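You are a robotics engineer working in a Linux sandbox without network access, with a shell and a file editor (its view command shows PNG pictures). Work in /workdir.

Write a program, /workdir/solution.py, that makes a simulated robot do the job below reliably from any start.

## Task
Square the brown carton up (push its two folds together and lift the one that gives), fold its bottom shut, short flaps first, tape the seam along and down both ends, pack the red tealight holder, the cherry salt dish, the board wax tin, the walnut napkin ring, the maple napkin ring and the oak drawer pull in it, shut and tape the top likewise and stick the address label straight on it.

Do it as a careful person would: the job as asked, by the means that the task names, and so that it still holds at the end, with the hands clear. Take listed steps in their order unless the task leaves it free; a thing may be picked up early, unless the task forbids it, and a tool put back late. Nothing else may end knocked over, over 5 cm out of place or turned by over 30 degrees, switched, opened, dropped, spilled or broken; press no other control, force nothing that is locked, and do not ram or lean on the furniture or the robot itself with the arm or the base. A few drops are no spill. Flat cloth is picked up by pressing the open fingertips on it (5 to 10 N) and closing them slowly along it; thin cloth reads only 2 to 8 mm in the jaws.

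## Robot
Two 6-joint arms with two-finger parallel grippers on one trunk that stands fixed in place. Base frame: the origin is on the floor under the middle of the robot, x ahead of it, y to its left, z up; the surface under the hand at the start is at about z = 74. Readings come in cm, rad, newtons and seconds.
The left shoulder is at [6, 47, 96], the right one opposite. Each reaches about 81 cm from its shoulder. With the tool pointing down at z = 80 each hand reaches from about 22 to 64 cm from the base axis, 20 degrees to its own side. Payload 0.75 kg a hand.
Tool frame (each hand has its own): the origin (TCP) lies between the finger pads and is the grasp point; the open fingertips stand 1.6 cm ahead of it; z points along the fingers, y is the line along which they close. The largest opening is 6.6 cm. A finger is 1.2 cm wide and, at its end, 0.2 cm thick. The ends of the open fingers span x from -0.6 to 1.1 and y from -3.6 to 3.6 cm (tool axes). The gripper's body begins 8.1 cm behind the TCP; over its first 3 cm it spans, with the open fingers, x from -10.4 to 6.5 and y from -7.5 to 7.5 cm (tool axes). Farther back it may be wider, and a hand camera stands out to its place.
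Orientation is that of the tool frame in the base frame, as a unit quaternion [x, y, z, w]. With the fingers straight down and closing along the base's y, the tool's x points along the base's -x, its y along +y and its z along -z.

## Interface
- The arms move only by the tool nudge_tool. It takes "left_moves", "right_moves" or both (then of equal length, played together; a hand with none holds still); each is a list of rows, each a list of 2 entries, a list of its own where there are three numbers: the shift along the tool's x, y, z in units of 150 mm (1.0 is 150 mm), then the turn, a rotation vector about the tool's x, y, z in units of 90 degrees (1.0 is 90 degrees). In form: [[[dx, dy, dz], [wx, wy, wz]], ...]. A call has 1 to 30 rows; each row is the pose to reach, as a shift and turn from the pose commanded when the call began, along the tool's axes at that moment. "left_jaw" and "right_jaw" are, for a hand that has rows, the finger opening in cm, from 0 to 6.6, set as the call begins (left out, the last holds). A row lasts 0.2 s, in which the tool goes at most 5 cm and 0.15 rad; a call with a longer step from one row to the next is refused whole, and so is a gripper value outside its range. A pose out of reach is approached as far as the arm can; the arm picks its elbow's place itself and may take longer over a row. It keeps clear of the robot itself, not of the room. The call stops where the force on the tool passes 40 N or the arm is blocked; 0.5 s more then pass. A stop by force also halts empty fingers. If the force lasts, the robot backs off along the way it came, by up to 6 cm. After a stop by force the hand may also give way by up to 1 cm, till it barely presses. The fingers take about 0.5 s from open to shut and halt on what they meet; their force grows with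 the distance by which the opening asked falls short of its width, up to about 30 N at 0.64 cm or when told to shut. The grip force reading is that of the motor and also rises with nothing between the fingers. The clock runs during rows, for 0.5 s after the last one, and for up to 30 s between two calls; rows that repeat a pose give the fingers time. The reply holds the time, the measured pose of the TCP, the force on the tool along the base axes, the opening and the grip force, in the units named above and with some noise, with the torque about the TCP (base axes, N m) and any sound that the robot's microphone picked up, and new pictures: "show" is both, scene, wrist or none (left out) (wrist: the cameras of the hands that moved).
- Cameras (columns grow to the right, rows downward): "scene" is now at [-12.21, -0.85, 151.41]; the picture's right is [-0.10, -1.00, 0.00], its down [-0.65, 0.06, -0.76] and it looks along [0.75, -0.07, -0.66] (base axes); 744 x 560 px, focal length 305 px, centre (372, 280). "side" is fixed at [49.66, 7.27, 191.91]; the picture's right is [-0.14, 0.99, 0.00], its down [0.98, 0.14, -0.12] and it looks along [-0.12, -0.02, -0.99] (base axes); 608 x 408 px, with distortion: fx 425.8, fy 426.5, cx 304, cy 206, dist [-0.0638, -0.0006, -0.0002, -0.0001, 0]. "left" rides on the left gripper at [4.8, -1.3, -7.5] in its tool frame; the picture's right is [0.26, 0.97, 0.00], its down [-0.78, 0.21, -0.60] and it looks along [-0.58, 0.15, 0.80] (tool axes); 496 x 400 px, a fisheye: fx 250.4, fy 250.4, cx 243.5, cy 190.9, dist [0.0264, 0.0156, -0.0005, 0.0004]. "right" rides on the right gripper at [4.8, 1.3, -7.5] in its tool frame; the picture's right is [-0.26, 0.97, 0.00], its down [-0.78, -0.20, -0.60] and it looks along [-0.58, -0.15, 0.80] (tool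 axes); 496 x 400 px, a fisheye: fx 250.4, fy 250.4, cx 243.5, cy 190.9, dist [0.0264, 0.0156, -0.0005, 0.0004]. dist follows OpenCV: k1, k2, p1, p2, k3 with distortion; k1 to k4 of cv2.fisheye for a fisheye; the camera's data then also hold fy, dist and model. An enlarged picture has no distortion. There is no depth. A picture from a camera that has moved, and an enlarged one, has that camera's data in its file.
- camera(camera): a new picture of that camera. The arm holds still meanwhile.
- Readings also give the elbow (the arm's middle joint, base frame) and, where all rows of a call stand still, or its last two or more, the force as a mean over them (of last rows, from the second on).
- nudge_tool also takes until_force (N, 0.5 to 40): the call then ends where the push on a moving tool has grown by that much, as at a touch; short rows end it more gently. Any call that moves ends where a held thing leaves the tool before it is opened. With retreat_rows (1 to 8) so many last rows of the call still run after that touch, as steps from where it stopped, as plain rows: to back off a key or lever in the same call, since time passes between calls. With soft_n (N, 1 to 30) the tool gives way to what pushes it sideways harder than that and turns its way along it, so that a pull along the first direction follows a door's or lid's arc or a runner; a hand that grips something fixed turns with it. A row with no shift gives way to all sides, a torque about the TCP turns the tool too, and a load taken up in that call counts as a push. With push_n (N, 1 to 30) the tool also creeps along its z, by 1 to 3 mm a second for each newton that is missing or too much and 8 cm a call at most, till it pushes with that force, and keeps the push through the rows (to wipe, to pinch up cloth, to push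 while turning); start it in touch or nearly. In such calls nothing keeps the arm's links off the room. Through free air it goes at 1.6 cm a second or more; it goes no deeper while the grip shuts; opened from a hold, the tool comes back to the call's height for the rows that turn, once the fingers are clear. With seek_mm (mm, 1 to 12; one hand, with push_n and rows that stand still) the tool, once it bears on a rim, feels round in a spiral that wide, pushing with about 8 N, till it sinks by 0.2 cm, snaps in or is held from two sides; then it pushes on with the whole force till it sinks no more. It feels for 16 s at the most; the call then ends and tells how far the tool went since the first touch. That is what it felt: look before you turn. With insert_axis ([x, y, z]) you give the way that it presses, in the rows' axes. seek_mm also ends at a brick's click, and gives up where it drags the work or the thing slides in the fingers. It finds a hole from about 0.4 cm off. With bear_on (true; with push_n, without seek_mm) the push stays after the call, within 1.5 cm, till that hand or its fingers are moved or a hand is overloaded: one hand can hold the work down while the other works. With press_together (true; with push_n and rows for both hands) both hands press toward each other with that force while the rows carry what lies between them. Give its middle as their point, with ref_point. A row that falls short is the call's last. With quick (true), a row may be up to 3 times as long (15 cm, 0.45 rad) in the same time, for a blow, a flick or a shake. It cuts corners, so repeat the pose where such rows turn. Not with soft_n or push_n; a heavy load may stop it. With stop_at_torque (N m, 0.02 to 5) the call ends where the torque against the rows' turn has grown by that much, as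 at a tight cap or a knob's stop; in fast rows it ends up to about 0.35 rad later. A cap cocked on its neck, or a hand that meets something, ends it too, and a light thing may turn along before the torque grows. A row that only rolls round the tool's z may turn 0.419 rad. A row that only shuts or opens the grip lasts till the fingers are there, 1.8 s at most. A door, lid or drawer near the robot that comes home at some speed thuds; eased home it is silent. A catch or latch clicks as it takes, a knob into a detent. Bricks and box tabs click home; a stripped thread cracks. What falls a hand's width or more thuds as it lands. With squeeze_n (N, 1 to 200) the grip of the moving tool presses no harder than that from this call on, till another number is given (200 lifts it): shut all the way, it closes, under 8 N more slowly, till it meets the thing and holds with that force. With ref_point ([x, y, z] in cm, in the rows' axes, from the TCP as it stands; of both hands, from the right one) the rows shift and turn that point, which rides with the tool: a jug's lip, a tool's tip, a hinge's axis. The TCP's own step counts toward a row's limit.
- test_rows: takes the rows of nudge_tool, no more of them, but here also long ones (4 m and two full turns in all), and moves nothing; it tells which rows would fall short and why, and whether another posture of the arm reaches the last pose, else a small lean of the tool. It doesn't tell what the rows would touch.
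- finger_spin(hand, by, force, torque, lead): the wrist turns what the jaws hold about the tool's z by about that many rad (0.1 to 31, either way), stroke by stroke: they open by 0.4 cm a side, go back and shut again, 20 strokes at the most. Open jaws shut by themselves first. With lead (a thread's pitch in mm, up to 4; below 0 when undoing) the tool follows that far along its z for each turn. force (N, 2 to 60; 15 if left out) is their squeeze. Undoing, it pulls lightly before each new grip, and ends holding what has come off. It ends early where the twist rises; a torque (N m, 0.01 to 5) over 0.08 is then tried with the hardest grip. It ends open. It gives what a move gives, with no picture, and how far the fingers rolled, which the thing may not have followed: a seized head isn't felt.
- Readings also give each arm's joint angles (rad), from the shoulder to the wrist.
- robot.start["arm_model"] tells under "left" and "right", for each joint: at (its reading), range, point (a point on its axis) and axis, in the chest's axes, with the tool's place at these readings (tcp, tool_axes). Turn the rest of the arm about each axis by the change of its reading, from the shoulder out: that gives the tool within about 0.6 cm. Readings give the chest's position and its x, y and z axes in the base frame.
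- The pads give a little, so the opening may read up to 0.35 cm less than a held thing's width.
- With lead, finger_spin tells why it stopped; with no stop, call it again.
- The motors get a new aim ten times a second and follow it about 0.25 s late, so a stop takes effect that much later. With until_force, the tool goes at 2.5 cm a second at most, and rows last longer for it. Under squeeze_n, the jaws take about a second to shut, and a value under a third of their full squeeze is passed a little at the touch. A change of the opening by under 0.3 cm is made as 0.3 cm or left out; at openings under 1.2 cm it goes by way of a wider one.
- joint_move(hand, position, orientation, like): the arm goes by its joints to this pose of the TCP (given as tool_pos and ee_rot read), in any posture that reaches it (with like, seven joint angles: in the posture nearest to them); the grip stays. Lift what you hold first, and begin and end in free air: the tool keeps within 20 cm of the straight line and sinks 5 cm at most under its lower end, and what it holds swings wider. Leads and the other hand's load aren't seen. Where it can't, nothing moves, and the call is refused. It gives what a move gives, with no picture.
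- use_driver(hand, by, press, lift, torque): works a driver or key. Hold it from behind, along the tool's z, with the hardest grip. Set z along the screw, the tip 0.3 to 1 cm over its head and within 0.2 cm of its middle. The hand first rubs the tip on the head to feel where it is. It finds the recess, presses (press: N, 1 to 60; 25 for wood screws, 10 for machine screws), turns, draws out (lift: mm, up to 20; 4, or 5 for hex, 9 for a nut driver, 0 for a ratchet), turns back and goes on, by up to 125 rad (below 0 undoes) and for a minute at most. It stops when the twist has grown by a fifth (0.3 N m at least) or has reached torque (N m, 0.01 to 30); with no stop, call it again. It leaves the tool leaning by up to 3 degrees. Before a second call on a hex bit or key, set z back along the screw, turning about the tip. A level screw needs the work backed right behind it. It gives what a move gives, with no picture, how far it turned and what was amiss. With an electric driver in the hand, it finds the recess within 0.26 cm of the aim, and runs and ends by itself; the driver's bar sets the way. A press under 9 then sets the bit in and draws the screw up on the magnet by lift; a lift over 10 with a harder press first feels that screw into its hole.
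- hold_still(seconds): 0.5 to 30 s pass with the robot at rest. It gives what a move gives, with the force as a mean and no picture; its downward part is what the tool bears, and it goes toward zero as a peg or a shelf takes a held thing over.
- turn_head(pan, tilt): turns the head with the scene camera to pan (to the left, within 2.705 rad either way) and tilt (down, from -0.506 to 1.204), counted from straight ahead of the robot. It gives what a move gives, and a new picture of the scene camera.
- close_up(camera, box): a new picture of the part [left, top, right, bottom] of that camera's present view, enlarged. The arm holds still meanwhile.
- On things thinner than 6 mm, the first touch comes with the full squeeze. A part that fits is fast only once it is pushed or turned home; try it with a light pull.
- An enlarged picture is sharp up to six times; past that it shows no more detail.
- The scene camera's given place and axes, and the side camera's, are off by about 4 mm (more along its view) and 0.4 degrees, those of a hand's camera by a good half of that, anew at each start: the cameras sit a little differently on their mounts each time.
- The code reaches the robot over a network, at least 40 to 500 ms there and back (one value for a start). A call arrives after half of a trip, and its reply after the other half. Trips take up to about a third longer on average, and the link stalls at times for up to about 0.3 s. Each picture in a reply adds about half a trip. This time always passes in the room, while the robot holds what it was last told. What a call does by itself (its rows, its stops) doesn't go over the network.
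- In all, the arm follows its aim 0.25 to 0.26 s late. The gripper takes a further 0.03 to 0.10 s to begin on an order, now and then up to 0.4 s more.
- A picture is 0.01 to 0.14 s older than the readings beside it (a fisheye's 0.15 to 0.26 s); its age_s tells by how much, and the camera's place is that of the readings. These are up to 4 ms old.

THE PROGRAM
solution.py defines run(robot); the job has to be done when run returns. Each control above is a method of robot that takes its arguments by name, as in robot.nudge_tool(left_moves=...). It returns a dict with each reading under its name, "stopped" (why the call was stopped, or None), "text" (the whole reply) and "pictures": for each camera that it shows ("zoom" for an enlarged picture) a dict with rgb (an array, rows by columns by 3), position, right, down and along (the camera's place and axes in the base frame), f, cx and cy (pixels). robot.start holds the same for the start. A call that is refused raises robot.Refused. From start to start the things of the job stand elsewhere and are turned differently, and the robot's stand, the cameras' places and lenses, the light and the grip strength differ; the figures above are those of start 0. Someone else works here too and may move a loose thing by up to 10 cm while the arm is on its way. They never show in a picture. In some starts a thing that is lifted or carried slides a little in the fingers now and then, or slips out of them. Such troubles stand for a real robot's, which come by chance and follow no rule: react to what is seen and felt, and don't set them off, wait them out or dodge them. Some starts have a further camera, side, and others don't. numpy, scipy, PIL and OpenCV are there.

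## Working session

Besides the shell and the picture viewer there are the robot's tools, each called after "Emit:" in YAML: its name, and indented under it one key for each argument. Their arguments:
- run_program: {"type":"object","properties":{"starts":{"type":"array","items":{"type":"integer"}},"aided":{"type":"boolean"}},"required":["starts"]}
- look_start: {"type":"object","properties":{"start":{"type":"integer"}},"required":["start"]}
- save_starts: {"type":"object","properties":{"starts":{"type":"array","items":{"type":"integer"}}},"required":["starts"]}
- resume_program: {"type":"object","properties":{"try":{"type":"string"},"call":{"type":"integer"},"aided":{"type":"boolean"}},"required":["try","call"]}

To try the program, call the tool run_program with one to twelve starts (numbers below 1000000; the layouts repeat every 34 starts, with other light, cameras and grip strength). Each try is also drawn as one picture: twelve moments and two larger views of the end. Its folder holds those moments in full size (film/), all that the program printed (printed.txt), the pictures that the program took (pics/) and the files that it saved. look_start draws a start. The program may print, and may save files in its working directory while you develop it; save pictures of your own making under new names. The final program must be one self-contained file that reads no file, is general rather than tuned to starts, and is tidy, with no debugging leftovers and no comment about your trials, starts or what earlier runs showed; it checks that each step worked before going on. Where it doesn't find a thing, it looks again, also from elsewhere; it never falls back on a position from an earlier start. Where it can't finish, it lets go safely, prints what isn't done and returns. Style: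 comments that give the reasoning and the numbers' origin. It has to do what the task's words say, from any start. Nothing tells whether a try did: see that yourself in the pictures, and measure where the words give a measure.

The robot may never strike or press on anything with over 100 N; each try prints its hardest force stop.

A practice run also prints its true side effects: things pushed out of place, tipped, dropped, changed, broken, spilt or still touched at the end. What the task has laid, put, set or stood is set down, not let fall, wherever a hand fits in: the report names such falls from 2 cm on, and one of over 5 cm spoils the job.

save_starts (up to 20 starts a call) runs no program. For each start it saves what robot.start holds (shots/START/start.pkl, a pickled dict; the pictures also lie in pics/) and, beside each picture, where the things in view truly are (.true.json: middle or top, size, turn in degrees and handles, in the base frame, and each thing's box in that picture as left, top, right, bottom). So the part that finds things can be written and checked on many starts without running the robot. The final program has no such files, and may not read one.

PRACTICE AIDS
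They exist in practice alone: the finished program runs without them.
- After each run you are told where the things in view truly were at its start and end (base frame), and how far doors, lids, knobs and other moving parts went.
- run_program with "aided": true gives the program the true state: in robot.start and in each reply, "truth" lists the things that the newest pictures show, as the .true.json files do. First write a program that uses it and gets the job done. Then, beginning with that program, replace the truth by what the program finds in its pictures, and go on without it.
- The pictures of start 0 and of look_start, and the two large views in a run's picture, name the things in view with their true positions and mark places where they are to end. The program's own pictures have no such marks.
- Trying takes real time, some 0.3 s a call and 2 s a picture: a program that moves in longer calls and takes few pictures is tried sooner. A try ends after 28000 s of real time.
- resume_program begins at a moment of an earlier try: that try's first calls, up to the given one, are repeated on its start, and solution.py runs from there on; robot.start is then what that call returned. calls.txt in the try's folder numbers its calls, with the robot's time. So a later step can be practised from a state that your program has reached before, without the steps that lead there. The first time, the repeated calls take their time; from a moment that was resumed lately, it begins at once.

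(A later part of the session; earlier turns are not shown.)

```bash
cd /workdir; awk '/== stand/,/== tape1/' runs/092_start26/log.txt | cut -c1-190 | head -90; python3 dev/t2.py 092
```

```text
== stand at call 106
  spot tape gun 3.0 [ 56.2 -27.3 352. ] 0.86
  gun [ 56.2 -27.3 352. ] [0 0 0]
  [109] seen 41.0,-3.3,-36.0,87.3 [ 1  2  1 -1] fit 0.75 | C 40.3,-3.4,13.1 y-36 t90 w87 b l0 r-0 f0 bnan
  [112] short -3: b l0 r2 f0 b0 | lag -0.1,0.1,0.1 0.4,-0.3,0.2 C 40.5,-3.6,13.2 y-36 t90 w87
  [113] short 10: b l12 r17 f0 b0 | lag 0.2,0.1,0.1 -0.4,0.5,-0.1 C 40.5,-3.4,13.2 y-35 t90 w95
  [114] short 35: b l36 r28 f-1 b-2 | lag -0.2,-0.2,0.0 0.1,-0.1,0.2 C 40.2,-3.5,13.1 y-32 t90 w96
  [115] short 65: b l64 r58 f-2 b-4 | lag -0.2,-0.3,0.1 0.1,-0.2,0.6 C 40.2,-3.6,13.1 y-30 t90 w94
  [116] short 90: b l91 r90 f-2 b-2 | lag -0.2,0.1,-0.0 -0.5,0.5,0.1 C 40.2,-3.4,13.1 y-30 t90 w92
  [117] short 115: b l112 r113 f-2 b-2 | lag 0.1,-0.0,0.1 -0.6,0.4,0.3 C 40.2,-3.3,13.1 y-30 t90 w92
  [118] short 138: b l136 r129 f-2 b-2 | lag 0.2,0.1,0.2 -0.2,0.5,0.8 C 40.6,-3.5,13.1 y-31 t90 w90
  [119] short 149: b l152 r140 fnan b-2 | lag 0.2,0.2,0.0 0.1,0.2,0.9 C 40.9,-3.7,13.1 y-32 t90 w88
  [122] short free: b l90 r83 f-1 b-2 | lag 0.1,0.0,0.2 0.1,0.1,0.4 C 40.8,-3.7,13.1 y-34 t90 w88
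  [123] seen 41.1,-3.4,-33.7,87.3 [ 1 88  1 88] fit 0.55 | C 40.8,-3.7,13.1 y-34 t90 w88 b l90 r83 f-1 b-2
  flap 1 down 0.36 up 0.14
  flap 3 down 0.62 up 0.48
  [126] long (30, 7): b l90 r83 f28 b18 | lag 1.7,1.1,0.2 -0.1,-0.5,-0.1 C 40.9,-3.7,13.1 y-35 t90 w89
  [127] long (35, 8): b l90 r84 f34 b20 | lag 2.0,1.5,0.2 -0.0,-0.2,-0.2 C 41.0,-3.6,13.1 y-35 t90 w89
  [128] long (35, 13): b l90 r86 f39 b37 | lag 0.3,0.1,-0.5 -0.1,0.0,-0.4 C 40.5,-3.6,13.2 y-33 t90 w90
  [129] long (91, 10): b l90 r90 f90 b90 | lag 0.8,0.5,0.1 -0.1,-0.2,0.0 C 40.7,-3.5,13.1 y-33 t90 w90
  [133] above: b l90 r88 f52 b52 | lag 0.0,0.0,0.2 -0.1,-0.1,-0.0 C 40.5,-3.6,13.1 y-33 t90 w90
  [134] held: b l90 r90 f86 b86 | lag 0.0,0.1,0.4 -0.1,-0.1,-0.0 C 40.5,-3.6,13.2 y-33 t90 w90
  [134] held: l lag 0.0,0.1,0.4 w 6.48 | C 40.5,-3.6,13.2 y-33 t90 w90
  [135] seen 40.9,-3.1,-32.7,90.0 [90 90 90 90] fit 0.43 | C 40.5,-3.6,13.2 y-33 t90 w90 b l90 rnan f86 b86
  spot tape gun 3.0 [ 56.1 -27.3 352. ] 0.68
  [141] gun gripped: r lag 0.1,-0.1,-0.0 w 2.18 | C 40.5,-3.6,13.2 y-33 t90 w90
  [142] stands: roller 36.5,-11.5,-13.9 rigid 37.7,-12.2,-13.5 p50 lean 9 lag -0.1,0.3,-0.2 w 2.18 M 0.15 H -2.8,0.4,-3.2  f85 b86 C 40.5,-3.6,13.1 y-33 
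  [143] beside: roller 17.9,-15.8,-13.9 rigid 19.1,-16.5,-13.4 p50 lean 6 lag -0.0,-0.1,-0.2 w 2.18 M 0.36 H -2.8,0.4,-3.3  f85 b86 C 40.5,-3.6,13.1 y-33 
  gun in hand [0.  4.9 1.  0. ] 0.65
  [146] (14.1, -5, 94, 0, 0): roller 13.8,0.3,-4.8 rigid 13.9,0.6,-5.1 p95 lean 4 lag -0.1,-0.0,-0.2 w 2.18 M 0.05 H -2.4,0.0,-3.3  f85 b85 C 40.5,-3.6,13.1 y-33 
  [147] (12.6, -5, 105, 0, 0): roller 12.6,0.2,-4.7 rigid 12.7,0.7,-4.9 p106 lean 4 lag 0.0,-0.2,-0.1 w 2.18 M -0.17 H -2.5,0.1,-3.3  f85 b85 C 40.5,-3.6,13.1 y-33 
  [148] (12.6, -5, 105, 6, 0): roller 12.7,0.8,-4.7 rigid 10.2,1.7,-3.3 p107 lean 3 lag 0.4,-0.8,-0.2 w 2.41 M -0.82 H -2.4,0.6,-3.1 rip f85 b85 C 40.5,-3.6,13.2 y-33 
  [149] (12.6, -3, 105, 6, 0): roller 12.7,1.3,-2.9 rigid 10.0,2.1,-1.3 p106 lean 3 lag 0.3,-0.5,-0.3 w 2.42 M -0.84 H -2.3,0.7,-3.1 rip f85 b86 C 40.4,-3.6,13.2 y-33 
  [150] (12.6, -0.8, 105, 6, 0): roller 12.7,1.1,-0.6 rigid 9.9,2.0,1.0 p106 lean 3 lag 0.2,-0.5,-0.1 w 2.42 M -0.88 H -2.3,0.8,-3.1 rip f85 b86 C 40.3,-3.6,13.2 y-33 
  [151] (8.3, 2.6, 90, 0, 0): roller 8.5,0.8,2.4 rigid 8.6,0.9,2.4 p90 lean 4 lag 0.0,-0.2,-0.2 w 2.17 M 0.12 H -2.2,0.1,-3.1  f85 b85 C 40.3,-3.6,13.2 y-33 
  [152] (8.3, 1.35, 90, 0, 8): roller 8.5,0.8,2.0 rigid 8.5,0.9,2.0 p90 lean 5 lag 0.0,-0.2,0.5 w 2.17 M 0.21 H -2.1,0.1,-3.2 rip f87 b86 C 40.5,-3.5,13.1 y-33 
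  [153] (6.5, 1.35, 88, 0, 8): roller 7.3,0.4,1.9 rigid 7.3,0.5,1.9 p87 lean 6 lag 0.2,-0.6,0.5 w 2.17 M 0.16 H -2.2,0.1,-3.3 rip f87 b86 C 40.5,-3.5,13.1 y-33 
  [157] (1.5, 1.35, 83, 0, 8): roller 1.9,0.7,2.0 rigid 2.0,0.6,1.9 p83 lean 6 lag 0.2,-0.5,0.4 w 2.17 M 0.13 H -2.2,0.1,-3.3 rip f87 b86 C 40.5,-3.6,13.1 y-33 
  [158] (-4, 1.35, 77, 0, 8): roller -3.4,0.2,1.9 rigid -3.3,0.5,1.8 p77 lean 5 lag 0.2,-0.6,0.4 w 2.17 M -0.09 H -2.2,0.1,-3.2 rip,rip f87 b86 C 40.4,-3.6,13.1 y-33 
  [159] (-9.8, 1.35, 72, 0, 8): roller -8.8,0.7,1.8 rigid -8.7,0.9,1.8 p71 lean 5 lag 0.4,-0.3,0.3 w 2.17 M -0.20 H -2.3,0.1,-3.3 rip,rip f87 b86 C 40.4,-3.6,13.1 y-33 
  [160] (-14, 2.3, 55, 0, 0): roller -14.1,0.8,2.6 rigid -13.8,0.9,2.5 p56 lean 5 lag 0.2,0.0,0.2 w 2.17 M 0.34 H -2.4,-0.0,-3.2  f87 b86 C 40.4,-3.6,13.1 y-33 
  [161] (-12.6, -1.45, 38, 0, 0): roller -12.9,0.6,-1.2 rigid -12.5,0.7,-1.2 p39 lean 6 lag -0.0,0.1,0.1 w 2.17 M 0.39 H -2.4,-0.1,-3.3  f87 b86 C 40.4,-3.6,13.1 y-33 
  [162] (-12.6, -1.45, 38, -6, 0): roller -12.8,0.0,-1.3 rigid -10.4,1.4,1.3 p38 lean 1 lag -0.3,0.2,-0.1 w 2.45 M 0.95 H -2.2,-0.7,-3.1 rip f87 b86 C 40.5,-3.6,13.1 y-32 
  [163] (-12.6, -5.4, 38, -6, 0): roller -12.6,-0.1,-4.7 rigid -10.1,1.9,-1.8 p36 lean -0 lag -0.2,0.1,0.2 w 2.48 M 0.88 H -2.3,-0.6,-3.1 rip f87 b86 C 40.8,-3.7,13.1 y-31 
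  [166] (-12.6, -5.2, 53, -3, 0): roller -13.3,-1.0,-5.8 rigid -9.8,0.9,-3.9 p57 lean -2 lag 0.7,-0.3,-0.1 w 2.5 M 0.16 H -2.3,-0.6,-3.0  f87 b86 C 40.8,-3.7,13.1 y-31 
  [167] (-14.6, -4, 55, 0, 0): roller -18.5,-0.6,-5.4 rigid -14.8,0.8,-4.0 p66 lean 0 lag 0.0,-0.1,-0.1 w 2.47 M 0.22 H -2.3,-0.6,-3.0  f87 b86 C 40.8,-3.7,13.1 y-31 
  [168] (-16, 6, 72, 0, 0): roller -17.7,0.8,5.6 rigid -15.9,0.8,5.9 p77 lean 5 lag 0.1,-0.3,-0.1 w 2.3 M 0.15 H -1.9,-0.2,-3.2 snap f87 b86 C 40.8,-3.7,13.1 y-31 
  [170] beside: roller 14.8,-14.9,-15.8 rigid 17.3,-15.9,-14.1 p59 lean 10 lag -0.0,-0.2,-0.1 w 2.24 M 0.19 H -1.5,0.1,-3.3 snap f87 b86 C 40.8,-3.7,13.1 y-31 
  [180] seen 41.3,-3.1,-29.7,90.0 [90 90 90 90] fit 0.49 | C 40.8,-3.7,13.1 y-31 t90 w90 b lnan rnan f87 bnan
  end [6 6 6 6 6 6 6 6 6 6 6 6 6 6 6 6 6]
  seam [21 21 22 21 21 19 18 15 18 14 19 26]
  end [5 5 5 5 5 5 5 5 5 5 5 5 5 5 5 5 5]
RETRY [185] tape is missing on the seam ['g', 'seal', 'run', 'inspect']
[185] x | l tip=24.9,44.2,102.3 e=-0.1,0.2,-0.1 F=2,0,1 w=0.0 | r tip=25.1,-43.9,102.6 e=0.1,0.1,0.2 F=2,1,1 w=6.58
C 40.8,-3.7,13.1 y-31 t90 w90 b lnan r90 f87 bnan
  [189] seen 41.3,-3.1,-29.8,90.0 [90 90 90 90] fit 0.50 | C 40.8,-3.7,13.1 y-31 t90 w90 b lnan rnan f87 bnan
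  spot tape gun 3.0 [ 57.  -27.4 352.1] 0.88
  gun [ 57.  -27.4 352.1] [0 0 0]
  [192] seen 41.1,-3.3,-30.6,90.0 [83 90 84 90] fit 0.62 | C 40.8,-3.7,13.1 y-31 t90 w90 b lnan rnan f87 bnan
  [195] long (30, 7): b l90 rnan f87 b86 | lag -1.4,-1.2,-0.1 -0.1,0.1,-0.2 C 40.8,-3.6,13.1 y-31 t90 w90
  [196] long (35, 8): b l90 rnan f87 b86 | lag -1.5,-1.4,-0.1 -0.1,0.2,-0.2 C 40.8,-3.6,13.1 y-31 t90 w90
  [197] long (91, 10): b l90 rnan f87 b86 | lag 0.2,0.4,0.5 0.0,0.2,1.2 C 41.2,-2.9,13.1 y-31 t90 w90
  [201] above: b l90 rnan f87 b86 | lag 0.1,-0.0,0.3 -0.1,0.0,-0.0 C 40.8,-3.6,13.1 y-31 t90 w90
  [202] held: b l90 rnan f87 b86 | lag -0.0,0.1,0.4 -0.1,-0.0,-0.1 C 40.8,-3.6,13.1 y-31 t90 w90
  [202] held: l lag -0.0,0.1,0.4 w 6.58 | C 40.8,-3.6,13.1 y-31 t90 w90
  [203] seen 41.4,-3.2,-29.7,90.0 [90 90 90 90] fit 0.41 | C 40.8,-3.6,13.1 y-31 t90 w90 b l90 rnan f87 b86
  spot tape gun 3.0 [ 56.9 -27.4 352. ] 0.71
  [209] gun gripped: r lag -0.0,-0.1,-0.1 w 2.17 | C 40.8,-3.6,13.1 y-31 t90 w90
  [210] stands: roller 36.6,-13.0,-14.0 rigid 37.8,-13.4,-13.3 p51 lean 7 lag 0.0,0.0,0.0 w 2.17 M 0.19 H -2.7,0.4,-3.0 snap f87 b86 C 40.8,-3.6,13.1 y-31 
  [211] beside: roller 18.0,-15.3,-14.1 rigid 19.2,-15.9,-13.5 p50 lean 6 lag -0.2,0.2,-0.2 w 2.17 M 0.30 H -2.8,0.3,-3.1 snap f87 b86 C 40.8,-3.6,13.1 y-31 
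  gun in hand [-0.1  4.   0.7  0.2] 0.66
  [214] (14.1, -5, 94, 0, 0): roller 13.8,0.9,-4.5 rigid 14.1,1.2,-4.9 p95 lean 3 lag -0.0,0.1,-0.1 w 2.17 M 0.06 H -2.3,0.1,-3.1  f87 b86 C 40.8,-3.6,13.1 y-31 
  [215] (12.6, -5, 105, 0, 0): roller 12.6,0.8,-4.4 rigid 12.8,1.1,-4.8 p106 lean 3 lag 0.1,-0.0,0.0 w 2.17 M -0.17 H -2.3,0.1,-3.1  f87 b86 C 40.8,-3.6,13.1 y-31 
  [216] (12.6, -5, 105, 6, 0): roller 12.6,1.0,-4.6 rigid 10.2,2.0,-3.2 p108 lean 2 lag 0.4,-0.7,-0.2 w 2.41 M -0.84 H -2.2,0.6,-3.0 rip f87 b86 C 40.7,-3.7,13.1 y-31 
  [217] (12.6, -3, 105, 6, 0): roller 12.6,1.8,-2.8 rigid 9.9,2.7,-1.2 p107 lean 1 lag 0.1,-0.5,-0.3 w 2.42 M -0.92 H -2.2,0.7,-2.9 rip f87 b86 C 40.5,-3.7,13.1 y-32 
  [218] (12.6, -0.8, 105, 6, 0): roller 12.6,2.2,-0.4 rigid 9.9,3.0,1.1 p107 lean 2 lag 0.2,-0.4,-0.1 w 2.42 M -0.86 H -2.2,0.7,-2.9  f87 b86 C 40.5,-3.8,13.2 y-32 
  [219] (8.3, 2.6, 90, 0, 0): roller 9.0,2.1,2.2 rigid 8.8,1.7,2.3 p90 lean 6 lag 0.2,-0.0,-0.4 w 2.17 M 0.15 H -2.0,0.2,-3.1  f87 b86 C 40.5,-3.8,13.1 y-32 
  [220] (8.3, 1.35, 90, 0, 8): roller 8.8,2.1,2.1 rigid 8.8,1.7,2.1 p90 lean 7 lag -0.1,-0.2,0.6 w 2.18 M 0.21 H -2.0,0.1,-3.2  f87 b86 C 40.5,-3.8,13.1 y-32 
  [221] (6.5, 1.35, 88, 0, 8): roller 7.5,1.9,2.1 rigid 7.6,1.2,2.0 p88 lean 8 lag 0.3,-0.6,0.6 w 2.17 M 0.22 H -2.0,0.1,-3.2  f87 b86 C 40.5,-3.8,13.1 y-32 
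  [225] (1.5, 1.35, 83, 0, 8): roller 2.3,2.1,2.1 rigid 2.5,1.4,2.0 p83 lean 8 lag 0.2,-0.4,0.5 w 2.17 M 0.12 H -2.0,0.2,-3.2 snap f87 b87 C 40.4,-4.0,13.1 y-32 
  [226] (-4, 1.35, 77, 0, 8): roller -3.1,1.5,2.1 rigid -2.9,1.0,2.0 p77 lean 7 lag 0.3,-0.4,0.5 w 2.17 M -0.09 H -2.1,0.2,-3.1  f87 b87 C 40.4,-4.0,13.1 y-32 
  [227] (-9.8, 1.35, 72, 0, 8): roller -8.4,1.1,2.0 rigid -8.3,0.8,1.8 p71 lean 6 lag 0.5,-0.3,0.3 w 2.17 M -0.28 H -2.2,0.1,-3.1 rip,rip f87 b87 C 40.4,-4.0,13.1 y-32 
  [228] (-14, 2.3, 55, 0, 0): roller -13.5,1.1,2.8 rigid -13.3,0.8,2.6 p55 lean 7 lag 0.2,-0.1,0.2 w 2.17 M 0.37 H -2.3,0.1,-3.2  f87 b87 C 40.4,-4.0,13.1 y-32 
  [229] (-12.6, -1.45, 38, 0, 0): roller -12.8,1.1,-1.3 rigid -12.4,0.9,-1.3 p39 lean 8 lag -0.3,0.1,0.1 w 2.18 M 0.46 H -2.3,-0.1,-3.1  f87 b87 C 40.4,-4.0,13.1 y-32 
  [230] (-12.6, -1.45, 38, -6, 0): roller -12.8,0.4,-1.4 rigid -10.3,1.5,1.3 p38 lean 5 lag -0.7,0.2,-0.1 w 2.47 M 1.01 H -2.0,-0.5,-3.1 rip f87 b87 C 40.4,-4.0,13.1 y-32 
  [231] (-12.6, -5.4, 38, -6, 0): roller -12.6,-0.1,-5.2 rigid -9.7,2.0,-1.8 p38 lean 3 lag -0.4,0.2,0.1 w 2.54 M 1.02 H -2.1,-0.7,-3.1 rip,rip f87 b87 C 40.4,-4.0,13.1 y-32 
  [234] (-12.6, -5.2, 53, -3, 0): roller -13.6,-1.1,-6.0 rigid -9.6,0.8,-3.8 p58 lean 1 lag 0.2,-0.3,-0.0 w 2.54 M 0.26 H -2.1,-0.6,-3.0 snap f87 b87 C 40.4,-4.0,13.1 y-32 
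  [235] (-14.6, -4, 55, 0, 0): roller -17.6,-0.8,-5.3 rigid -14.1,0.4,-3.9 p66 lean 3 lag 0.1,-0.2,0.1 w 2.46 M 0.23 H -1.9,-0.4,-3.0  f87 b87 C 40.4,-4.0,13.1 y-32 
  [236] (-16, 6, 72, 0, 0): roller -17.9,0.8,5.6 rigid -15.5,0.5,6.0 p79 lean 6 lag -0.0,-0.1,-0.1 w 2.32 M 0.13 H -1.7,-0.3,-3.1  f87 b87 C 40.4,-4.0,13.1 y-32 
  [238] beside: roller 15.6,-12.2,-16.2 rigid 19.1,-13.9,-13.9 p63 lean 14 lag -0.1,0.3,0.1 w 2.26 M 0.22 H -1.1,0.1,-3.3  f87 b87 C 40.4,-4.0,13.1 y-32 
092_1 G28 t6 +0.4 far +0.4r +0.3r +0.7r w2.4 r | top -8.9,+0.4 rr| near +0.4 l6 +0.4,-1.5r  +0.5,-5.1rr 
092_1 G28 t6 +0.1 far -0.2r +0.1r +0.2r w2.39 r | top -9.6,-0.2 rr| near -0.4 l3 +0.1,-1.2r  +0.2,-4.8rr 
092_10 G30 t3 +0.2 far +0.1r +0.4r +0.3r w2.35 r | top -8.6,+0.7 rr| near +0.6 l4 +0.6,-1.1r  +0.3,-4.7r  
092_10 G30 t3 +0.2 far +0.3r +0.4r +0.5r w2.35 r | top -8.9,-0.0 rr| near +0.1 l3 +0.3,-2.0r  +0.2,-5.7rSr 
092_12 G25 t11 +0.1 far -0.3r -0.0r +0.1r w2.49 r | top -8.8,+0.6 rr| near +0.6 l9 +0.2,-2.2r  +0.5,-5.6r  
092_12 G26 t12 +0.2 far -0.2r +0.1Sr +0.2r w2.44 r | top -7.8,+1.6 rr| near +1.7 l12 +1.3,-2.0Sr +1.5,-5.6   BAD
092_12 G24 t12 +0.2 far -0.3r +0.2Sr +0.1r w2.44 r | top -8.3,+0.5 rr| near +0.5 l9 +0.6,-1.8r  +0.4,-5.2rSr 
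092_17 G30 t3 +0.2 far +0.1r +0.4r +0.5r w2.32 r | top -8.7,+0.6 rr| near +0.9 l4 +0.6,-1.4r  +0.6,-4.9rr 
092_17 G30 t3 +0.3 far +0.1r +0.3r +0.8r w2.32 r | top -8.6,+0.4 rr| near +0.0 l3 +0.2,-1.8r  +0.1,-5.5rSr 
092_21 G29 t5 +0.1 far +0.0r +0.3r +0.3r w2.38 r | top -9.0,+0.2 rr| near +0.1 l4 -0.1,-1.5   -0.0,-5.2rr 
092_21 G29 t4 +0.2 far +0.1r +0.5r +0.7r w2.38 r | top -9.3,-0.0 rr| near +0.4 l3 +0.1,-1.2r  +0.1,-4.9rr 
092_22 G28 t3 +0.1 far +0.1r +0.1r +0.2r w2.38 r | top -9.2,+0.1 rr| near +0.3 l2 -0.0,-1.3r  +0.2,-4.9r  
092_22 G28 t3 -0.0 far +0.0r +0.2r +0.6r w2.38 r | top -9.6,+0.5 rr| near +0.2 l3 +0.3,-1.1r  +0.4,-4.8r  
092_26 G26 t5 +0.2 far +0.1r +0.5r +0.3r w2.42 r | top -8.8,+0.7 rr| near +0.6 l6 +0.9,-1.3r  +0.8,-4.7r  BAD
092_26 G26 t4 +0.8 far +0.3r +1.0r +1.4  w2.42   | top -8.4,+1.1 rr| near +1.1 l8 +1.3,-1.4r  +1.0,-5.2rr BAD
092_26 G26 t3 +0.1 far -0.3r +0.8r +0.7r w2.42 r | top -8.4,+0.8 rr| near +0.6 l4 +0.8,-1.3r  +1.3,-4.5rr BAD
092_26 G26 t3 +0.0 far -0.1r +0.8r +0.9r w2.42   | top -8.1,+0.8 rr| near +0.8 l8 +0.9,-1.5r  +0.7,-5.1r  
092_26 G26 t4 +0.4 far +0.6r +1.1r +0.8r w2.41 r | top -8.7,+0.1 rr| near -0.0 l3 -0.1,-1.8r  -0.2,-5.5rSr 
092_29 G25 t6 +0.4 far +0.2r +0.1r +0.2r w2.45 r | top -8.8,+0.7 rr| near +0.8 l7 +0.8,-1.3r  +0.9,-5.1r  
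092_29 G25 t7 +0.3 far +0.2r +0.4r +0.5r w2.45 r | top -9.3,+0.4 rr| near +0.6 l7 +0.4,-1.2r  +0.4,-4.8rr 
092_30 G33 t3 +0.8 far +0.5r +1.0r +1.2r w2.27 r | top -8.1,+0.3 rr| near +0.1 l2 +0.8,-0.9r  +1.2,-4.4rr 
092_5 G25 t4 -0.0 far -0.2r -0.2r -0.2r w2.45 r | top -8.8,+0.9 rr| near +0.9 l4 +1.0,-1.2r  +1.0,-4.9rr 
092_5 G25 t3 +0.4 far -0.0r +0.5r +0.6r w2.44 r | top -8.7,-0.6 rr| near -0.5 l2 -0.6,-1.4r  -0.4,-5.0rr 
092_start7 incomplete
092_7 G33 t4 +0.1 far -0.1r -0.1r +0.3r w2.28 r | top -8.5,+0.2 rr| near +0.3 l3 +0.6,-1.1   +0.7,-4.7r  
092_7 G33 t4 +0.2 far +0.1r +0.7r +0.5r w2.31 r | top -9.3,+0.3 rrr| near -0.2 l3 -0.3,-0.8r  -0.2,-4.3r  
092_9 G29 t2 +0.3 far -0.0r +0.4r +0.4r w2.34 r | top -9.0,+0.7 rr| near +0.6 l3 +0.7,-1.1r  +0.3,-4.8rr 
092_9 G29 t2 +0.2 far +0.2r +0.5r +0.5r w2.34 r | top -9.2,-0.0 rr| near -0.1 l2 -0.2,-1.2r  -0.2,-4.8rr 
```

```bash
cd /workdir; awk '/== stand/,/== over/' runs/092_start30/log.txt | cut -c1-190 | head -80
```

```text
== stand at call 94
  spot tape gun 3.0 [ 54.5 -33.5 356.2] 0.87
  gun [ 54.5 -33.5 356.2] [ 0  2 -8]
  spot tape gun 3.0 [ 54.5 -33.4  -3.5] 0.77
  [100] gun gripped: r lag -0.1,0.0,0.0 w 2.17 | C 40.4,-3.1,13.1 y-36 t90 w87
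  [103] gun slid [ 54.5 -31.5 348.2] [50.8, -31.9, 76.9]: r lag -0.0,-0.1,0.1 w 4.97 | C 40.8,-3.3,13.1 y-36 t90 w87
  [105] seen 40.7,-3.3,-36.3,87.3 [ 2  1  0 -1] fit 0.73 | C 40.4,-3.1,13.1 y-36 t90 w87 b l0 r0 f0 bnan
  [108] short -3: b l0 r2 f0 b0 | lag -0.2,-0.0,0.1 0.3,-0.3,0.1 C 40.5,-3.2,13.2 y-36 t90 w87
  [109] short 10: b l10 r18 f0 b0 | lag 0.0,-0.1,0.1 -0.4,0.4,0.2 C 40.8,-3.2,13.3 y-35 t90 w91
  [110] short 35: b l35 r38 f-2 b-1 | lag -0.0,0.0,0.0 -0.2,0.1,-0.4 C 40.5,-3.1,13.1 y-34 t90 w96
  [111] short 65: b l65 r68 f-3 b-2 | lag -0.0,-0.1,0.0 0.0,-0.1,-0.4 C 40.5,-3.2,13.1 y-32 t90 w94
  [112] short 90: b l93 r92 f-2 b-2 | lag -0.1,0.0,-0.2 -0.4,0.2,-0.1 C 40.5,-3.2,13.1 y-32 t90 w92
  [113] short 115: b l114 r116 f-2 b-2 | lag 0.1,0.0,0.1 -0.5,0.3,-0.1 C 40.5,-3.2,13.1 y-32 t90 w92
  [114] short 138: b l138 r140 f-2 bnan | lag -0.0,0.0,0.1 -0.2,0.1,0.0 C 40.5,-3.2,13.1 y-32 t90 w92
  [115] short 149: b l151 r154 fnan bnan | lag -0.1,0.0,0.0 0.0,-0.3,-0.1 C 40.5,-3.3,13.1 y-33 t90 w90
  [118] short free: b l97 r97 f-1 b-1 | lag -0.1,0.2,0.1 -0.1,0.1,0.1 C 40.7,-3.2,13.1 y-35 t90 w88
  [119] seen 40.5,-3.2,-35.2,87.3 [ 2 88  0 88] fit 0.54 | C 40.7,-3.2,13.1 y-35 t90 w88 b l97 r97 f-1 b-1
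  flap 1 down 0.40 up 0.13
  flap 3 down 0.48 up 0.44
  [122] long (np.float64(29.5), 7): b l92 r93 f28 b25 | lag 1.1,0.8,-0.2 -0.0,-0.2,0.0 C 40.7,-3.1,13.1 y-35 t90 w88
  [123] long (35, 8): b l89 r91 f35 b28 | lag 1.1,0.9,-0.0 0.0,-0.1,-0.1 C 40.7,-3.1,13.1 y-35 t90 w88
  [124] long (91, 10): b l90 r91 f90 b90 | lag 0.7,0.6,0.0 0.0,-0.2,0.0 C 40.6,-3.1,13.1 y-35 t90 w88
  [128] above: b l89 r90 f52 b52 | lag -0.1,-0.1,0.2 -0.1,-0.1,-0.1 C 40.4,-3.2,13.1 y-35 t90 w89
  [129] held: b l89 r90 f81 b82 | lag -0.1,0.0,0.8 -0.2,-0.1,-0.1 C 40.4,-3.2,13.2 y-35 t90 w89
  [129] held: l lag -0.1,0.0,0.8 w 6.56 | C 40.4,-3.2,13.2 y-35 t90 w89
  [130] seen 41.1,-3.0,-34.7,90.0 [90 90 90 90] fit 0.34 | C 40.4,-3.2,13.2 y-35 t90 w89 b l89 r90 f81 b82
  spot tape gun 3.0 [ 54.6 -31.7 347.5] 0.67
  [136] gun gripped: r lag 0.1,0.0,0.2 w 2.17 | C 40.4,-3.2,13.2 y-35 t90 w89
  [137] stands: roller 39.1,-15.9,-13.6 rigid 39.8,-16.8,-13.3 p49 lean 6 lag 0.0,0.1,0.1 w 2.17 M 0.13 H -3.1,-0.1,-2.6  f83 b84 C 40.4,-3.2,13.2 y-35 
  [138] beside: roller 18.8,-16.0,-13.7 rigid 19.4,-16.8,-13.5 p48 lean 4 lag -0.1,-0.1,-0.3 w 2.17 M 0.35 H -3.0,-0.0,-2.5  f83 b84 C 40.4,-3.2,13.2 y-35 
  gun in hand [-0.5  3.   0.3 -0.2] 0.77
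  [141] (14.1, -5, 94, 0, 0): roller 14.3,0.5,-5.2 rigid 14.2,0.5,-5.2 p94 lean 1 lag -0.2,0.1,-0.3 w 2.17 M 0.10 H -3.1,-0.0,-2.4  f84 b84 C 40.4,-3.1,13.2 y-35 
  [142] (12.6, -5, 105, 0, 0): roller 12.7,0.8,-4.8 rigid 12.7,0.8,-4.8 p106 lean 2 lag -0.1,0.1,0.1 w 2.17 M -0.09 H -3.1,-0.0,-2.4  f84 b84 C 40.4,-3.1,13.2 y-35 
  [143] (12.6, -5, 105, 6, 0): roller 12.7,0.8,-4.6 rigid 11.1,1.0,-3.7 p108 lean 1 lag 0.2,-0.4,-0.0 w 2.26 M -0.92 H -3.0,0.4,-2.4 rip f84 b85 C 40.4,-3.1,13.2 y-35 
  [144] (12.6, -3, 105, 6, 0): roller 12.7,1.3,-2.7 rigid 11.0,1.3,-1.8 p108 lean 2 lag 0.2,-0.5,-0.3 w 2.27 M -0.92 H -3.0,0.4,-2.4 rip f84 b85 C 40.3,-3.1,13.2 y-35 
  [145] (12.6, -0.8, 105, 6, 0): roller 12.7,1.5,-0.6 rigid 11.0,1.5,0.5 p108 lean 2 lag 0.3,-0.5,-0.1 w 2.27 M -0.88 H -3.0,0.5,-2.4 rip f84 b85 C 40.3,-3.1,13.2 y-35 
  [146] (8.3, 2.6, 90, 0, 0): roller 9.2,0.7,2.1 rigid 8.8,0.8,2.3 p89 lean 1 lag 0.0,-0.1,-0.3 w 2.17 M 0.20 H -2.9,0.1,-2.4  f85 b85 C 40.3,-3.1,13.2 y-35 
  [147] (8.3, 1.35, 90, 0, 8): roller 9.1,0.6,1.9 rigid 8.9,0.7,2.0 p89 lean 2 lag -0.2,-0.2,0.6 w 2.17 M 0.18 H -2.9,0.1,-2.4 rip f87 b87 C 40.4,-3.1,13.1 y-35 
  [148] (6.5, 1.35, 88, 0, 8): roller 7.9,0.4,1.8 rigid 7.8,0.5,1.9 p87 lean 2 lag 0.2,-0.6,0.5 w 2.17 M 0.17 H -2.9,0.0,-2.4 rip f87 b87 C 40.4,-3.1,13.1 y-35 
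  [152] (1.5, 1.35, 83, 0, 8): roller 2.9,0.4,1.8 rigid 2.6,0.5,1.9 p81 lean 2 lag 0.2,-0.5,0.4 w 2.17 M 0.07 H -2.9,0.1,-2.5 rip,rip f87 b87 C 40.4,-3.1,13.1 y-35 
  [153] (-4, 1.35, 77, 0, 8): roller -2.5,0.4,1.9 rigid -2.5,0.6,1.8 p75 lean 1 lag 0.4,-0.3,0.4 w 2.17 M -0.10 H -3.0,0.1,-2.5 rip,rip f87 b87 C 40.4,-3.1,13.1 y-35 
  [154] (-9.8, 1.35, 72, 0, 8): roller -8.1,0.3,1.8 rigid -8.3,0.7,1.8 p70 lean 1 lag 0.6,-0.2,0.3 w 2.17 M -0.17 H -3.0,0.0,-2.5 rip,rip f87 b87 C 40.4,-3.1,13.1 y-35 
  [155] (-14, 2.3, 55, 0, 0): roller -13.3,0.4,2.7 rigid -13.4,0.6,2.6 p55 lean 2 lag 0.2,-0.0,0.2 w 2.17 M 0.37 H -2.9,0.0,-2.5  f87 b87 C 40.4,-3.1,13.1 y-35 
  [156] (-12.6, -1.45, 38, 0, 0): roller -12.7,0.1,-1.4 rigid -12.7,0.5,-1.4 p39 lean 2 lag -0.4,0.2,0.1 w 2.17 M 0.47 H -2.9,-0.0,-2.5  f87 b87 C 40.4,-3.1,13.1 y-35 
  [157] (-12.6, -1.45, 38, -6, 0): roller -12.5,0.3,-0.9 rigid -11.2,1.4,0.5 p35 lean -4 lag -0.6,0.2,-0.1 w 2.32 M 0.97 H -3.1,-0.4,-2.5 rip f87 b87 C 40.9,-3.5,13.4 y-31 
  [158] (-12.6, -5.4, 38, -6, 0): roller -12.5,0.6,-4.4 rigid -10.7,1.7,-2.6 p35 lean -3 lag -0.6,0.2,0.2 w 2.35 M 0.92 H -3.1,-0.6,-2.4 rip,rip f87 b87 C 41.0,-3.5,13.3 y-31 
  [161] (-12.6, -5.2, 53, -3, 0): roller -13.1,0.2,-5.7 rigid -10.6,0.9,-4.4 p55 lean -3 lag 0.3,-0.2,-0.2 w 2.35 M 0.21 H -3.0,-0.6,-2.4 snap f87 b87 C 41.0,-3.5,13.3 y-31 
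  [162] (-14.6, -4, 55, 0, 0): roller -16.9,0.7,-5.1 rigid -14.9,1.4,-4.3 p62 lean -3 lag -0.0,-0.0,-0.1 w 2.3 M 0.27 H -3.0,-0.5,-2.4  f87 b87 C 41.0,-3.5,13.3 y-31 
  [163] (-16, 6, 72, 0, 0): roller -17.1,1.2,5.6 rigid -16.2,1.4,5.7 p75 lean -0 lag -0.0,-0.0,-0.2 w 2.21 M 0.15 H -2.9,-0.2,-2.5  f87 b87 C 41.0,-3.5,13.3 y-31 
  [165] beside: roller 16.4,-16.9,-14.2 rigid 16.8,-17.1,-13.7 p50 lean 2 lag -0.1,0.0,0.0 w 2.18 M 0.16 H -2.7,-0.2,-2.5  f87 b87 C 41.0,-3.5,13.3 y-31 
  [176] seen 40.7,-3.7,-30.7,90.0 [90 90 90 90] fit 0.47 | C 40.6,-3.6,13.1 y-30 t90 w89 b lnan rnan f87 bnan
  end [7 7 7 7 7 7 7 7 7 7 7 7 7 7 6 6 6]
  seam [2 2 3 3 2 2 2 3 3 3 4 4]
  end [5 5 5 5 5 5 5 5 5 5 5 5 5 5 5 5 5]
== tape1 at call 181
free place 41.5 -2.0 -28 room 2.1
  [185] squeezed: l lag 0.2,0.1,0.4 w 4.51 | r lag 0.1,-0.2,0.0 w 4.5 | C 40.7,-4.0,13.2 y-30 t90 w89
  [187] set down: l lag -0.1,-0.0,0.3 w 4.5 | r lag 0.1,-0.2,0.3 w 4.48 | C 40.6,-3.4,11.6 y73 t90 w89
  [191] squeezed: l lag 0.3,-0.1,0.4 w 4.51 | r lag 0.1,-0.2,-0.1 w 4.45 | C 40.8,-3.4,11.5 y61 t91 w89
  [193] set down: l lag 0.0,0.1,0.2 w 4.57 | r lag 0.3,-0.3,0.4 w 4.48 | C 41.6,-2.3,5.7 y-29 t91 w89
  [197] seen 41.9,-2.2,-28.5,90.0 [-1 -3 -1  0] fit 0.61 | C 41.9,-2.5,5.7 y-29 t90 w89 t lnan r0 f1 bnan
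== over at call 197
```

```bash
cd /workdir; for d in runs/092_* runs/091_start30 runs/087_start26 runs/085_start26; do echo "## $d"; grep -E "held: [bt] |\(8.3, 1.35|\(-4, 1.35" $d/log.txt | sed -E 's/rigid.*lag/lag/; s/ w .*H [^ ]+//' | cut -c1-130 | head -6; done
```

```text
## runs/092_start1
  [127] held: b l91 r92 f90 b90 | lag -0.0,0.0,0.1 -0.2,-0.1,-0.1 C 36.5,-1.7,13.1 y-30 t90 w91
  [145] (8.3, 1.35, 90, 0, 8): roller 8.4,0.7,1.5 lag -0.0,-0.0,0.3 rip f90 b90 C 36.5,-1.7,13.1 y-30 
  [151] (-4, 1.35, 77, 0, 8): roller -3.4,0.3,1.4 lag 0.4,-0.1,0.2 rip f90 b90 C 36.3,-1.8,13.1 y-30 
  [347] held: t l90 r90 f90 b90 | lag 0.0,-0.1,0.1 -0.2,-0.0,-0.1 C 36.5,-1.5,5.2 y-29 t90 w90
  [365] (8.3, 1.35, 90, 0, 8): roller 8.5,0.2,1.5 lag 0.2,-0.1,0.1 rip f90 b90 C 36.5,-1.5,5.2 y-29 
  [371] (-4, 1.35, 77, 0, 8): roller -3.7,-0.3,1.4 lag 0.3,-0.1,0.0 rip f90 b90 C 36.5,-1.5,5.2 y-29 
## runs/092_start10
  [127] held: b l90 r93 f90 b90 | lag 0.1,0.0,0.0 -0.1,-0.0,0.0 C 36.5,-1.2,13.1 y-34 t90 w89
  [145] (8.3, 1.35, 90, 0, 8): roller 8.9,0.4,1.4 lag -0.0,-0.1,0.1 rip f90 b90 C 36.3,-1.1,13.1 y-34 
  [151] (-4, 1.35, 77, 0, 8): roller -2.8,0.8,1.5 lag 0.5,-0.1,0.0 rip,rip f90 b90 C 36.3,-1.1,13.1 y-34 
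  [332] held: t l90 r90 f90 b90 | lag -0.0,0.1,0.1 -0.2,-0.1,-0.1 C 36.3,0.0,5.2 y-29 t90 w90
  [350] (8.3, 1.35, 90, 0, 8): roller 8.6,0.3,1.4 lag 0.4,-0.3,0.1 rip f90 b90 C 36.4,-0.1,5.2 y-29 
  [356] (-4, 1.35, 77, 0, 8): roller -3.5,0.2,1.4 lag 0.4,-0.1,0.1 rip,rip f90 b90 C 36.4,-0.1,5.2 y-29 
## runs/092_start12
  [141] held: b l90 r94 f90 b90 | lag -0.0,0.0,0.1 -0.0,-0.2,-0.1 C 36.0,-0.8,13.1 y-31 t90 w88
  [159] (8.3, 1.35, 90, 0, 8): roller 8.3,0.5,1.6 lag -0.1,-0.2,0.3 rip f90 b90 C 36.0,-0.8,13.1 y-31 
  [165] (-4, 1.35, 77, 0, 8): roller -3.4,0.8,1.5 lag 0.4,-0.2,0.3 rip,rip f90 b90 C 36.0,-0.8,13.1 y-31 
  [334] held: t l90 r90 f90 b90 | lag 0.0,-0.0,0.1 -0.1,0.0,-0.2 C 37.0,-0.4,5.2 y-24 t90 w89
  [352] (8.3, 1.35, 90, 0, 8): roller 8.5,0.7,1.5 lag 0.6,-0.2,0.7 rip f90 b90 C 37.0,-0.4,5.2 y-24 
  [358] (-4, 1.35, 77, 0, 8): roller -2.8,1.1,1.6 lag 0.3,-0.4,0.7 rip,rip f90 b90 C 37.0,-0.4,5.2 y-24 
## runs/092_start17
  [141] held: b l90 r93 f90 b90 | lag 0.0,0.1,0.1 -0.2,-0.1,-0.1 C 35.8,-0.8,13.1 y-31 t90 w89
  [159] (8.3, 1.35, 90, 0, 8): roller 8.8,0.5,1.5 lag -0.0,-0.1,0.0 rip f90 b90 C 35.8,-0.8,13.1 y-31 
  [165] (-4, 1.35, 77, 0, 8): roller -2.9,0.7,1.4 lag 0.4,-0.2,-0.1 rip,rip f90 b90 C 35.7,-0.9,13.1 y-31 
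  [340] held: t l90 r90 f90 b90 | lag -0.0,0.0,0.1 -0.1,0.0,-0.0 C 36.8,1.5,5.2 y-27 t90 w89
  [358] (8.3, 1.35, 90, 0, 8): roller 8.6,1.2,1.5 lag 0.3,-0.1,0.5 rip f90 b90 C 36.8,1.5,5.2 y-27 
  [364] (-4, 1.35, 77, 0, 8): roller -3.3,0.2,1.5 lag 0.2,-0.4,0.4 rip,rip f90 b90 C 36.8,1.5,5.2 y-27 
## runs/092_start21
  [135] held: b l90 r93 f90 b90 | lag 0.0,-0.1,0.1 -0.2,-0.1,-0.0 C 36.1,-1.6,13.1 y-31 t90 w91
  [153] (8.3, 1.35, 90, 0, 8): roller 8.5,0.4,1.5 lag -0.1,-0.1,0.5 rip f90 b90 C 36.1,-1.6,13.1 y-31 
  [159] (-4, 1.35, 77, 0, 8): roller -3.2,0.1,1.4 lag 0.5,-0.2,0.3 rip f90 b90 C 36.1,-1.7,13.1 y-31 
  [325] held: t l90 r90 f90 b90 | lag 0.1,-0.1,0.1 -0.2,-0.0,-0.1 C 35.4,-1.1,5.2 y-29 t90 w90
  [343] (8.3, 1.35, 90, 0, 8): roller 8.2,0.5,1.5 lag 0.1,-0.1,0.2 rip f90 b90 C 35.4,-1.1,5.2 y-29 
  [349] (-4, 1.35, 77, 0, 8): roller -3.6,-0.1,1.4 lag 0.3,-0.1,0.2 rip f90 b90 C 35.4,-1.1,5.2 y-29 
## runs/092_start22
  [136] held: b l90 r94 f90 b90 | lag -0.0,0.1,-0.0 -0.1,-0.1,-0.0 C 38.5,-3.3,13.2 y-33 t90 w90
  [154] (8.3, 1.35, 90, 0, 8): roller 8.2,0.1,1.5 lag -0.1,-0.2,0.3 rip f90 b90 C 38.5,-3.3,13.1 y-33 
  [160] (-4, 1.35, 77, 0, 8): roller -3.5,0.2,1.4 lag 0.3,-0.2,0.2 rip f90 b90 C 38.5,-3.3,13.1 y-33 
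  [336] held: t l90 r90 f90 b90 | lag 0.0,0.0,0.0 -0.2,-0.2,-0.2 C 39.3,-2.6,5.2 y-30 t90 w90
  [354] (8.3, 1.35, 90, 0, 8): roller 8.5,0.5,1.4 lag 0.2,-0.2,0.0 rip f90 b90 C 39.2,-2.6,5.2 y-30 
  [360] (-4, 1.35, 77, 0, 8): roller -3.8,-0.3,1.4 lag 0.1,-0.4,-0.0 rip,rip f90 b90 C 39.3,-2.6,5.2 y-30 
## runs/092_start26
  [134] held: b l90 r90 f86 b86 | lag 0.0,0.1,0.4 -0.1,-0.1,-0.0 C 40.5,-3.6,13.2 y-33 t90 w90
  [152] (8.3, 1.35, 90, 0, 8): roller 8.5,0.8,2.0 lag 0.0,-0.2,0.5 rip f87 b86 C 40.5,-3.5,13.1 y-33 
  [158] (-4, 1.35, 77, 0, 8): roller -3.4,0.2,1.9 lag 0.2,-0.6,0.4 rip,rip f87 b86 C 40.4,-3.6,13.1 y-33 
  [202] held: b l90 rnan f87 b86 | lag -0.0,0.1,0.4 -0.1,-0.0,-0.1 C 40.8,-3.6,13.1 y-31 t90 w90
  [220] (8.3, 1.35, 90, 0, 8): roller 8.8,2.1,2.1 lag -0.1,-0.2,0.6  f87 b86 C 40.5,-3.8,13.1 y-32 
  [226] (-4, 1.35, 77, 0, 8): roller -3.1,1.5,2.1 lag 0.3,-0.4,0.5  f87 b87 C 40.4,-4.0,13.1 y-32 
## runs/092_start29
  [135] held: b l90 r93 f90 b90 | lag 0.0,0.0,0.1 -0.2,-0.0,-0.1 C 36.2,-1.1,13.1 y-32 t90 w88
  [153] (8.3, 1.35, 90, 0, 8): roller 8.7,0.6,1.5 lag -0.1,-0.2,0.3 rip f90 b90 C 36.1,-1.1,13.1 y-32 
  [159] (-4, 1.35, 77, 0, 8): roller -2.8,0.9,1.5 lag 0.4,-0.2,0.2 rip,rip f90 b90 C 36.1,-1.2,13.1 y-32 
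  [337] held: t l90 r90 f90 b90 | lag 0.1,-0.1,0.1 -0.3,-0.1,-0.1 C 37.0,0.2,5.2 y-31 t90 w88
  [355] (8.3, 1.35, 90, 0, 8): roller 8.4,0.6,1.6 lag 0.0,-0.1,-0.0 rip f90 b90 C 37.0,0.3,5.2 y-31 
  [361] (-4, 1.35, 77, 0, 8): roller -3.2,0.6,1.6 lag 0.4,-0.1,-0.1 rip f90 b90 C 37.0,0.3,5.2 y-31 
## runs/092_start30
  [129] held: b l89 r90 f81 b82 | lag -0.1,0.0,0.8 -0.2,-0.1,-0.1 C 40.4,-3.2,13.2 y-35 t90 w89
  [147] (8.3, 1.35, 90, 0, 8): roller 9.1,0.6,1.9 lag -0.2,-0.2,0.6 rip f87 b87 C 40.4,-3.1,13.1 y-35 
  [153] (-4, 1.35, 77, 0, 8): roller -2.5,0.4,1.9 lag 0.4,-0.3,0.4 rip,rip f87 b87 C 40.4,-3.1,13.1 y-35 
## runs/092_start5
  [127] held: b l90 r92 f90 b90 | lag -0.0,0.0,0.1 -0.2,-0.1,-0.1 C 36.0,-1.4,13.1 y-33 t90 w89
  [145] (8.3, 1.35, 90, 0, 8): roller 8.5,0.4,1.4 lag -0.1,-0.2,0.3 rip f90 b90 C 36.0,-1.4,13.1 y-33 
  [151] (-4, 1.35, 77, 0, 8): roller -3.1,0.9,1.5 lag 0.4,-0.2,0.2 rip,rip f90 b90 C 36.0,-1.6,13.1 y-33 
  [320] held: t l90 r90 f90 b90 | lag 0.0,0.0,0.1 -0.2,-0.1,-0.2 C 37.0,0.1,5.2 y-29 t90 w90
  [338] (8.3, 1.35, 90, 0, 8): roller 8.5,0.3,1.4 lag 0.2,-0.1,0.3 rip f90 b90 C 37.0,0.1,5.2 y-29 
  [344] (-4, 1.35, 77, 0, 8): roller -3.2,-0.5,1.4 lag 0.4,-0.2,0.2 rip,rip f90 b90 C 37.0,0.1,5.2 y-29 
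## runs/092_start7
  [127] held: b l92 r93 f90 b90 | lag 0.0,-0.0,0.1 -0.2,-0.1,-0.1 C 35.8,-1.6,13.1 y-31 t90 w89
  [164] held: b l92 r93 f90 b90 | lag 0.0,0.0,0.1 -0.3,-0.1,-0.1 C 35.9,-1.4,13.1 y-30 t90 w88
  [182] (8.3, 1.35, 90, 0, 8): roller 9.1,0.2,1.4 lag -0.2,-0.1,0.2 rip f90 b90 C 35.6,-1.2,13.1 y-30 
  [188] (-4, 1.35, 77, 0, 8): roller -2.6,0.1,1.4 lag 0.4,-0.1,0.1 rip,rip f90 b90 C 35.6,-1.2,13.1 y-30 
  [364] held: t l90 r90 f90 b90 | lag 0.0,-0.0,0.1 -0.2,-0.0,-0.2 C 37.4,-0.4,5.2 y-28 t90 w89
  [382] (8.3, 1.35, 90, 0, 8): roller 8.1,0.6,1.5 lag 0.2,-0.1,0.0 rip f90 b90 C 37.5,-0.5,5.2 y-28 
## runs/092_start9
  [121] held: b l90 r93 f90 b90 | lag 0.1,0.1,0.1 -0.2,-0.1,-0.0 C 35.6,-0.7,13.2 y-31 t90 w89
  [139] (8.3, 1.35, 90, 0, 8): roller 8.6,0.4,1.5 lag -0.1,-0.2,0.3 rip f90 b90 C 35.6,-0.7,13.1 y-31 
  [145] (-4, 1.35, 77, 0, 8): roller -3.4,0.7,1.4 lag 0.5,-0.2,0.1 rip,rip f90 b90 C 35.6,-0.9,13.1 y-31 
  [322] held: t l90 r90 f90 b90 | lag 0.1,-0.0,0.1 -0.2,-0.1,-0.1 C 37.1,0.1,5.2 y-30 t90 w89
  [340] (8.3, 1.35, 90, 0, 8): roller 8.6,0.3,1.4 lag 0.3,-0.2,0.3 rip f90 b90 C 37.1,0.1,5.2 y-30 
  [346] (-4, 1.35, 77, 0, 8): roller -3.4,0.1,1.4 lag 0.4,-0.1,0.1 rip f90 b90 C 37.1,0.1,5.2 y-30 
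## runs/091_start30
  [129] held: b l90 r90 f90 b90 | lag 0.1,0.0,0.1 -0.2,-0.0,-0.1 C 40.7,0.1,13.1 y-40 t90 w88
  [147] (8.3, 1.35, 90, 0, 8): roller 8.6,0.0,1.4 lag -0.1,-0.2,0.0 rip f90 b90 C 40.7,0.1,13.1 y-40 
  [153] (-4, 1.35, 77, 0, 8): roller -3.2,0.3,1.4 lag 0.4,-0.3,-0.1 rip,rip f90 b90 C 40.7,0.1,13.1 y-40 
## runs/087_start26
  [134] held: b l90 r90 f90 b90 | lag -0.0,0.1,0.1 -0.2,-0.0,-0.0 C 40.9,-0.4,13.1 y-31 t90 w91
  [152] (8.3, 1.35, 90, 0, 8): roller 8.6,0.9,1.5 lag 0.1,-0.1,0.3 rip f90 b90 C 40.9,-0.4,13.1 y-31 
  [158] (-4, 1.35, 77, 0, 8): roller -4.1,0.3,1.5 lag -0.1,-0.5,0.2 rip,rip f90 b90 C 40.8,-0.5,13.1 y-31 
  [325] held: t l90 r90 f90 b90 | lag 0.1,-0.1,0.1 -0.2,-0.1,-0.1 C 40.4,0.1,5.2 y-33 t90 w90
  [343] (8.3, 1.35, 90, 0, 8): roller 8.4,0.4,1.5 lag 0.3,-0.1,0.2 rip f90 b90 C 40.4,0.1,5.2 y-33 
  [349] (-4, 1.35, 77, 0, 8): roller -3.6,-0.3,1.4 lag 0.3,-0.1,0.1 rip f90 b90 C 40.4,0.1,5.2 y-33 
## runs/085_start26
  [133] held: b l91 r90 f90 b90 | lag -0.0,0.0,0.1 -0.1,-0.1,0.0 C 40.7,-0.5,13.1 y-32 t90 w91
  [152] (8.3, 1.35, 90, 0, 8): roller 8.4,0.5,1.5 lag 0.1,-0.1,0.1 rip f90 b90 C 40.7,-0.5,13.1 y-31 
  [158] (-4, 1.35, 77, 0, 8): roller -3.9,0.1,1.5 lag 0.1,-0.5,0.0 rip,rip f90 b90 C 40.6,-0.7,13.1 y-31 
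```

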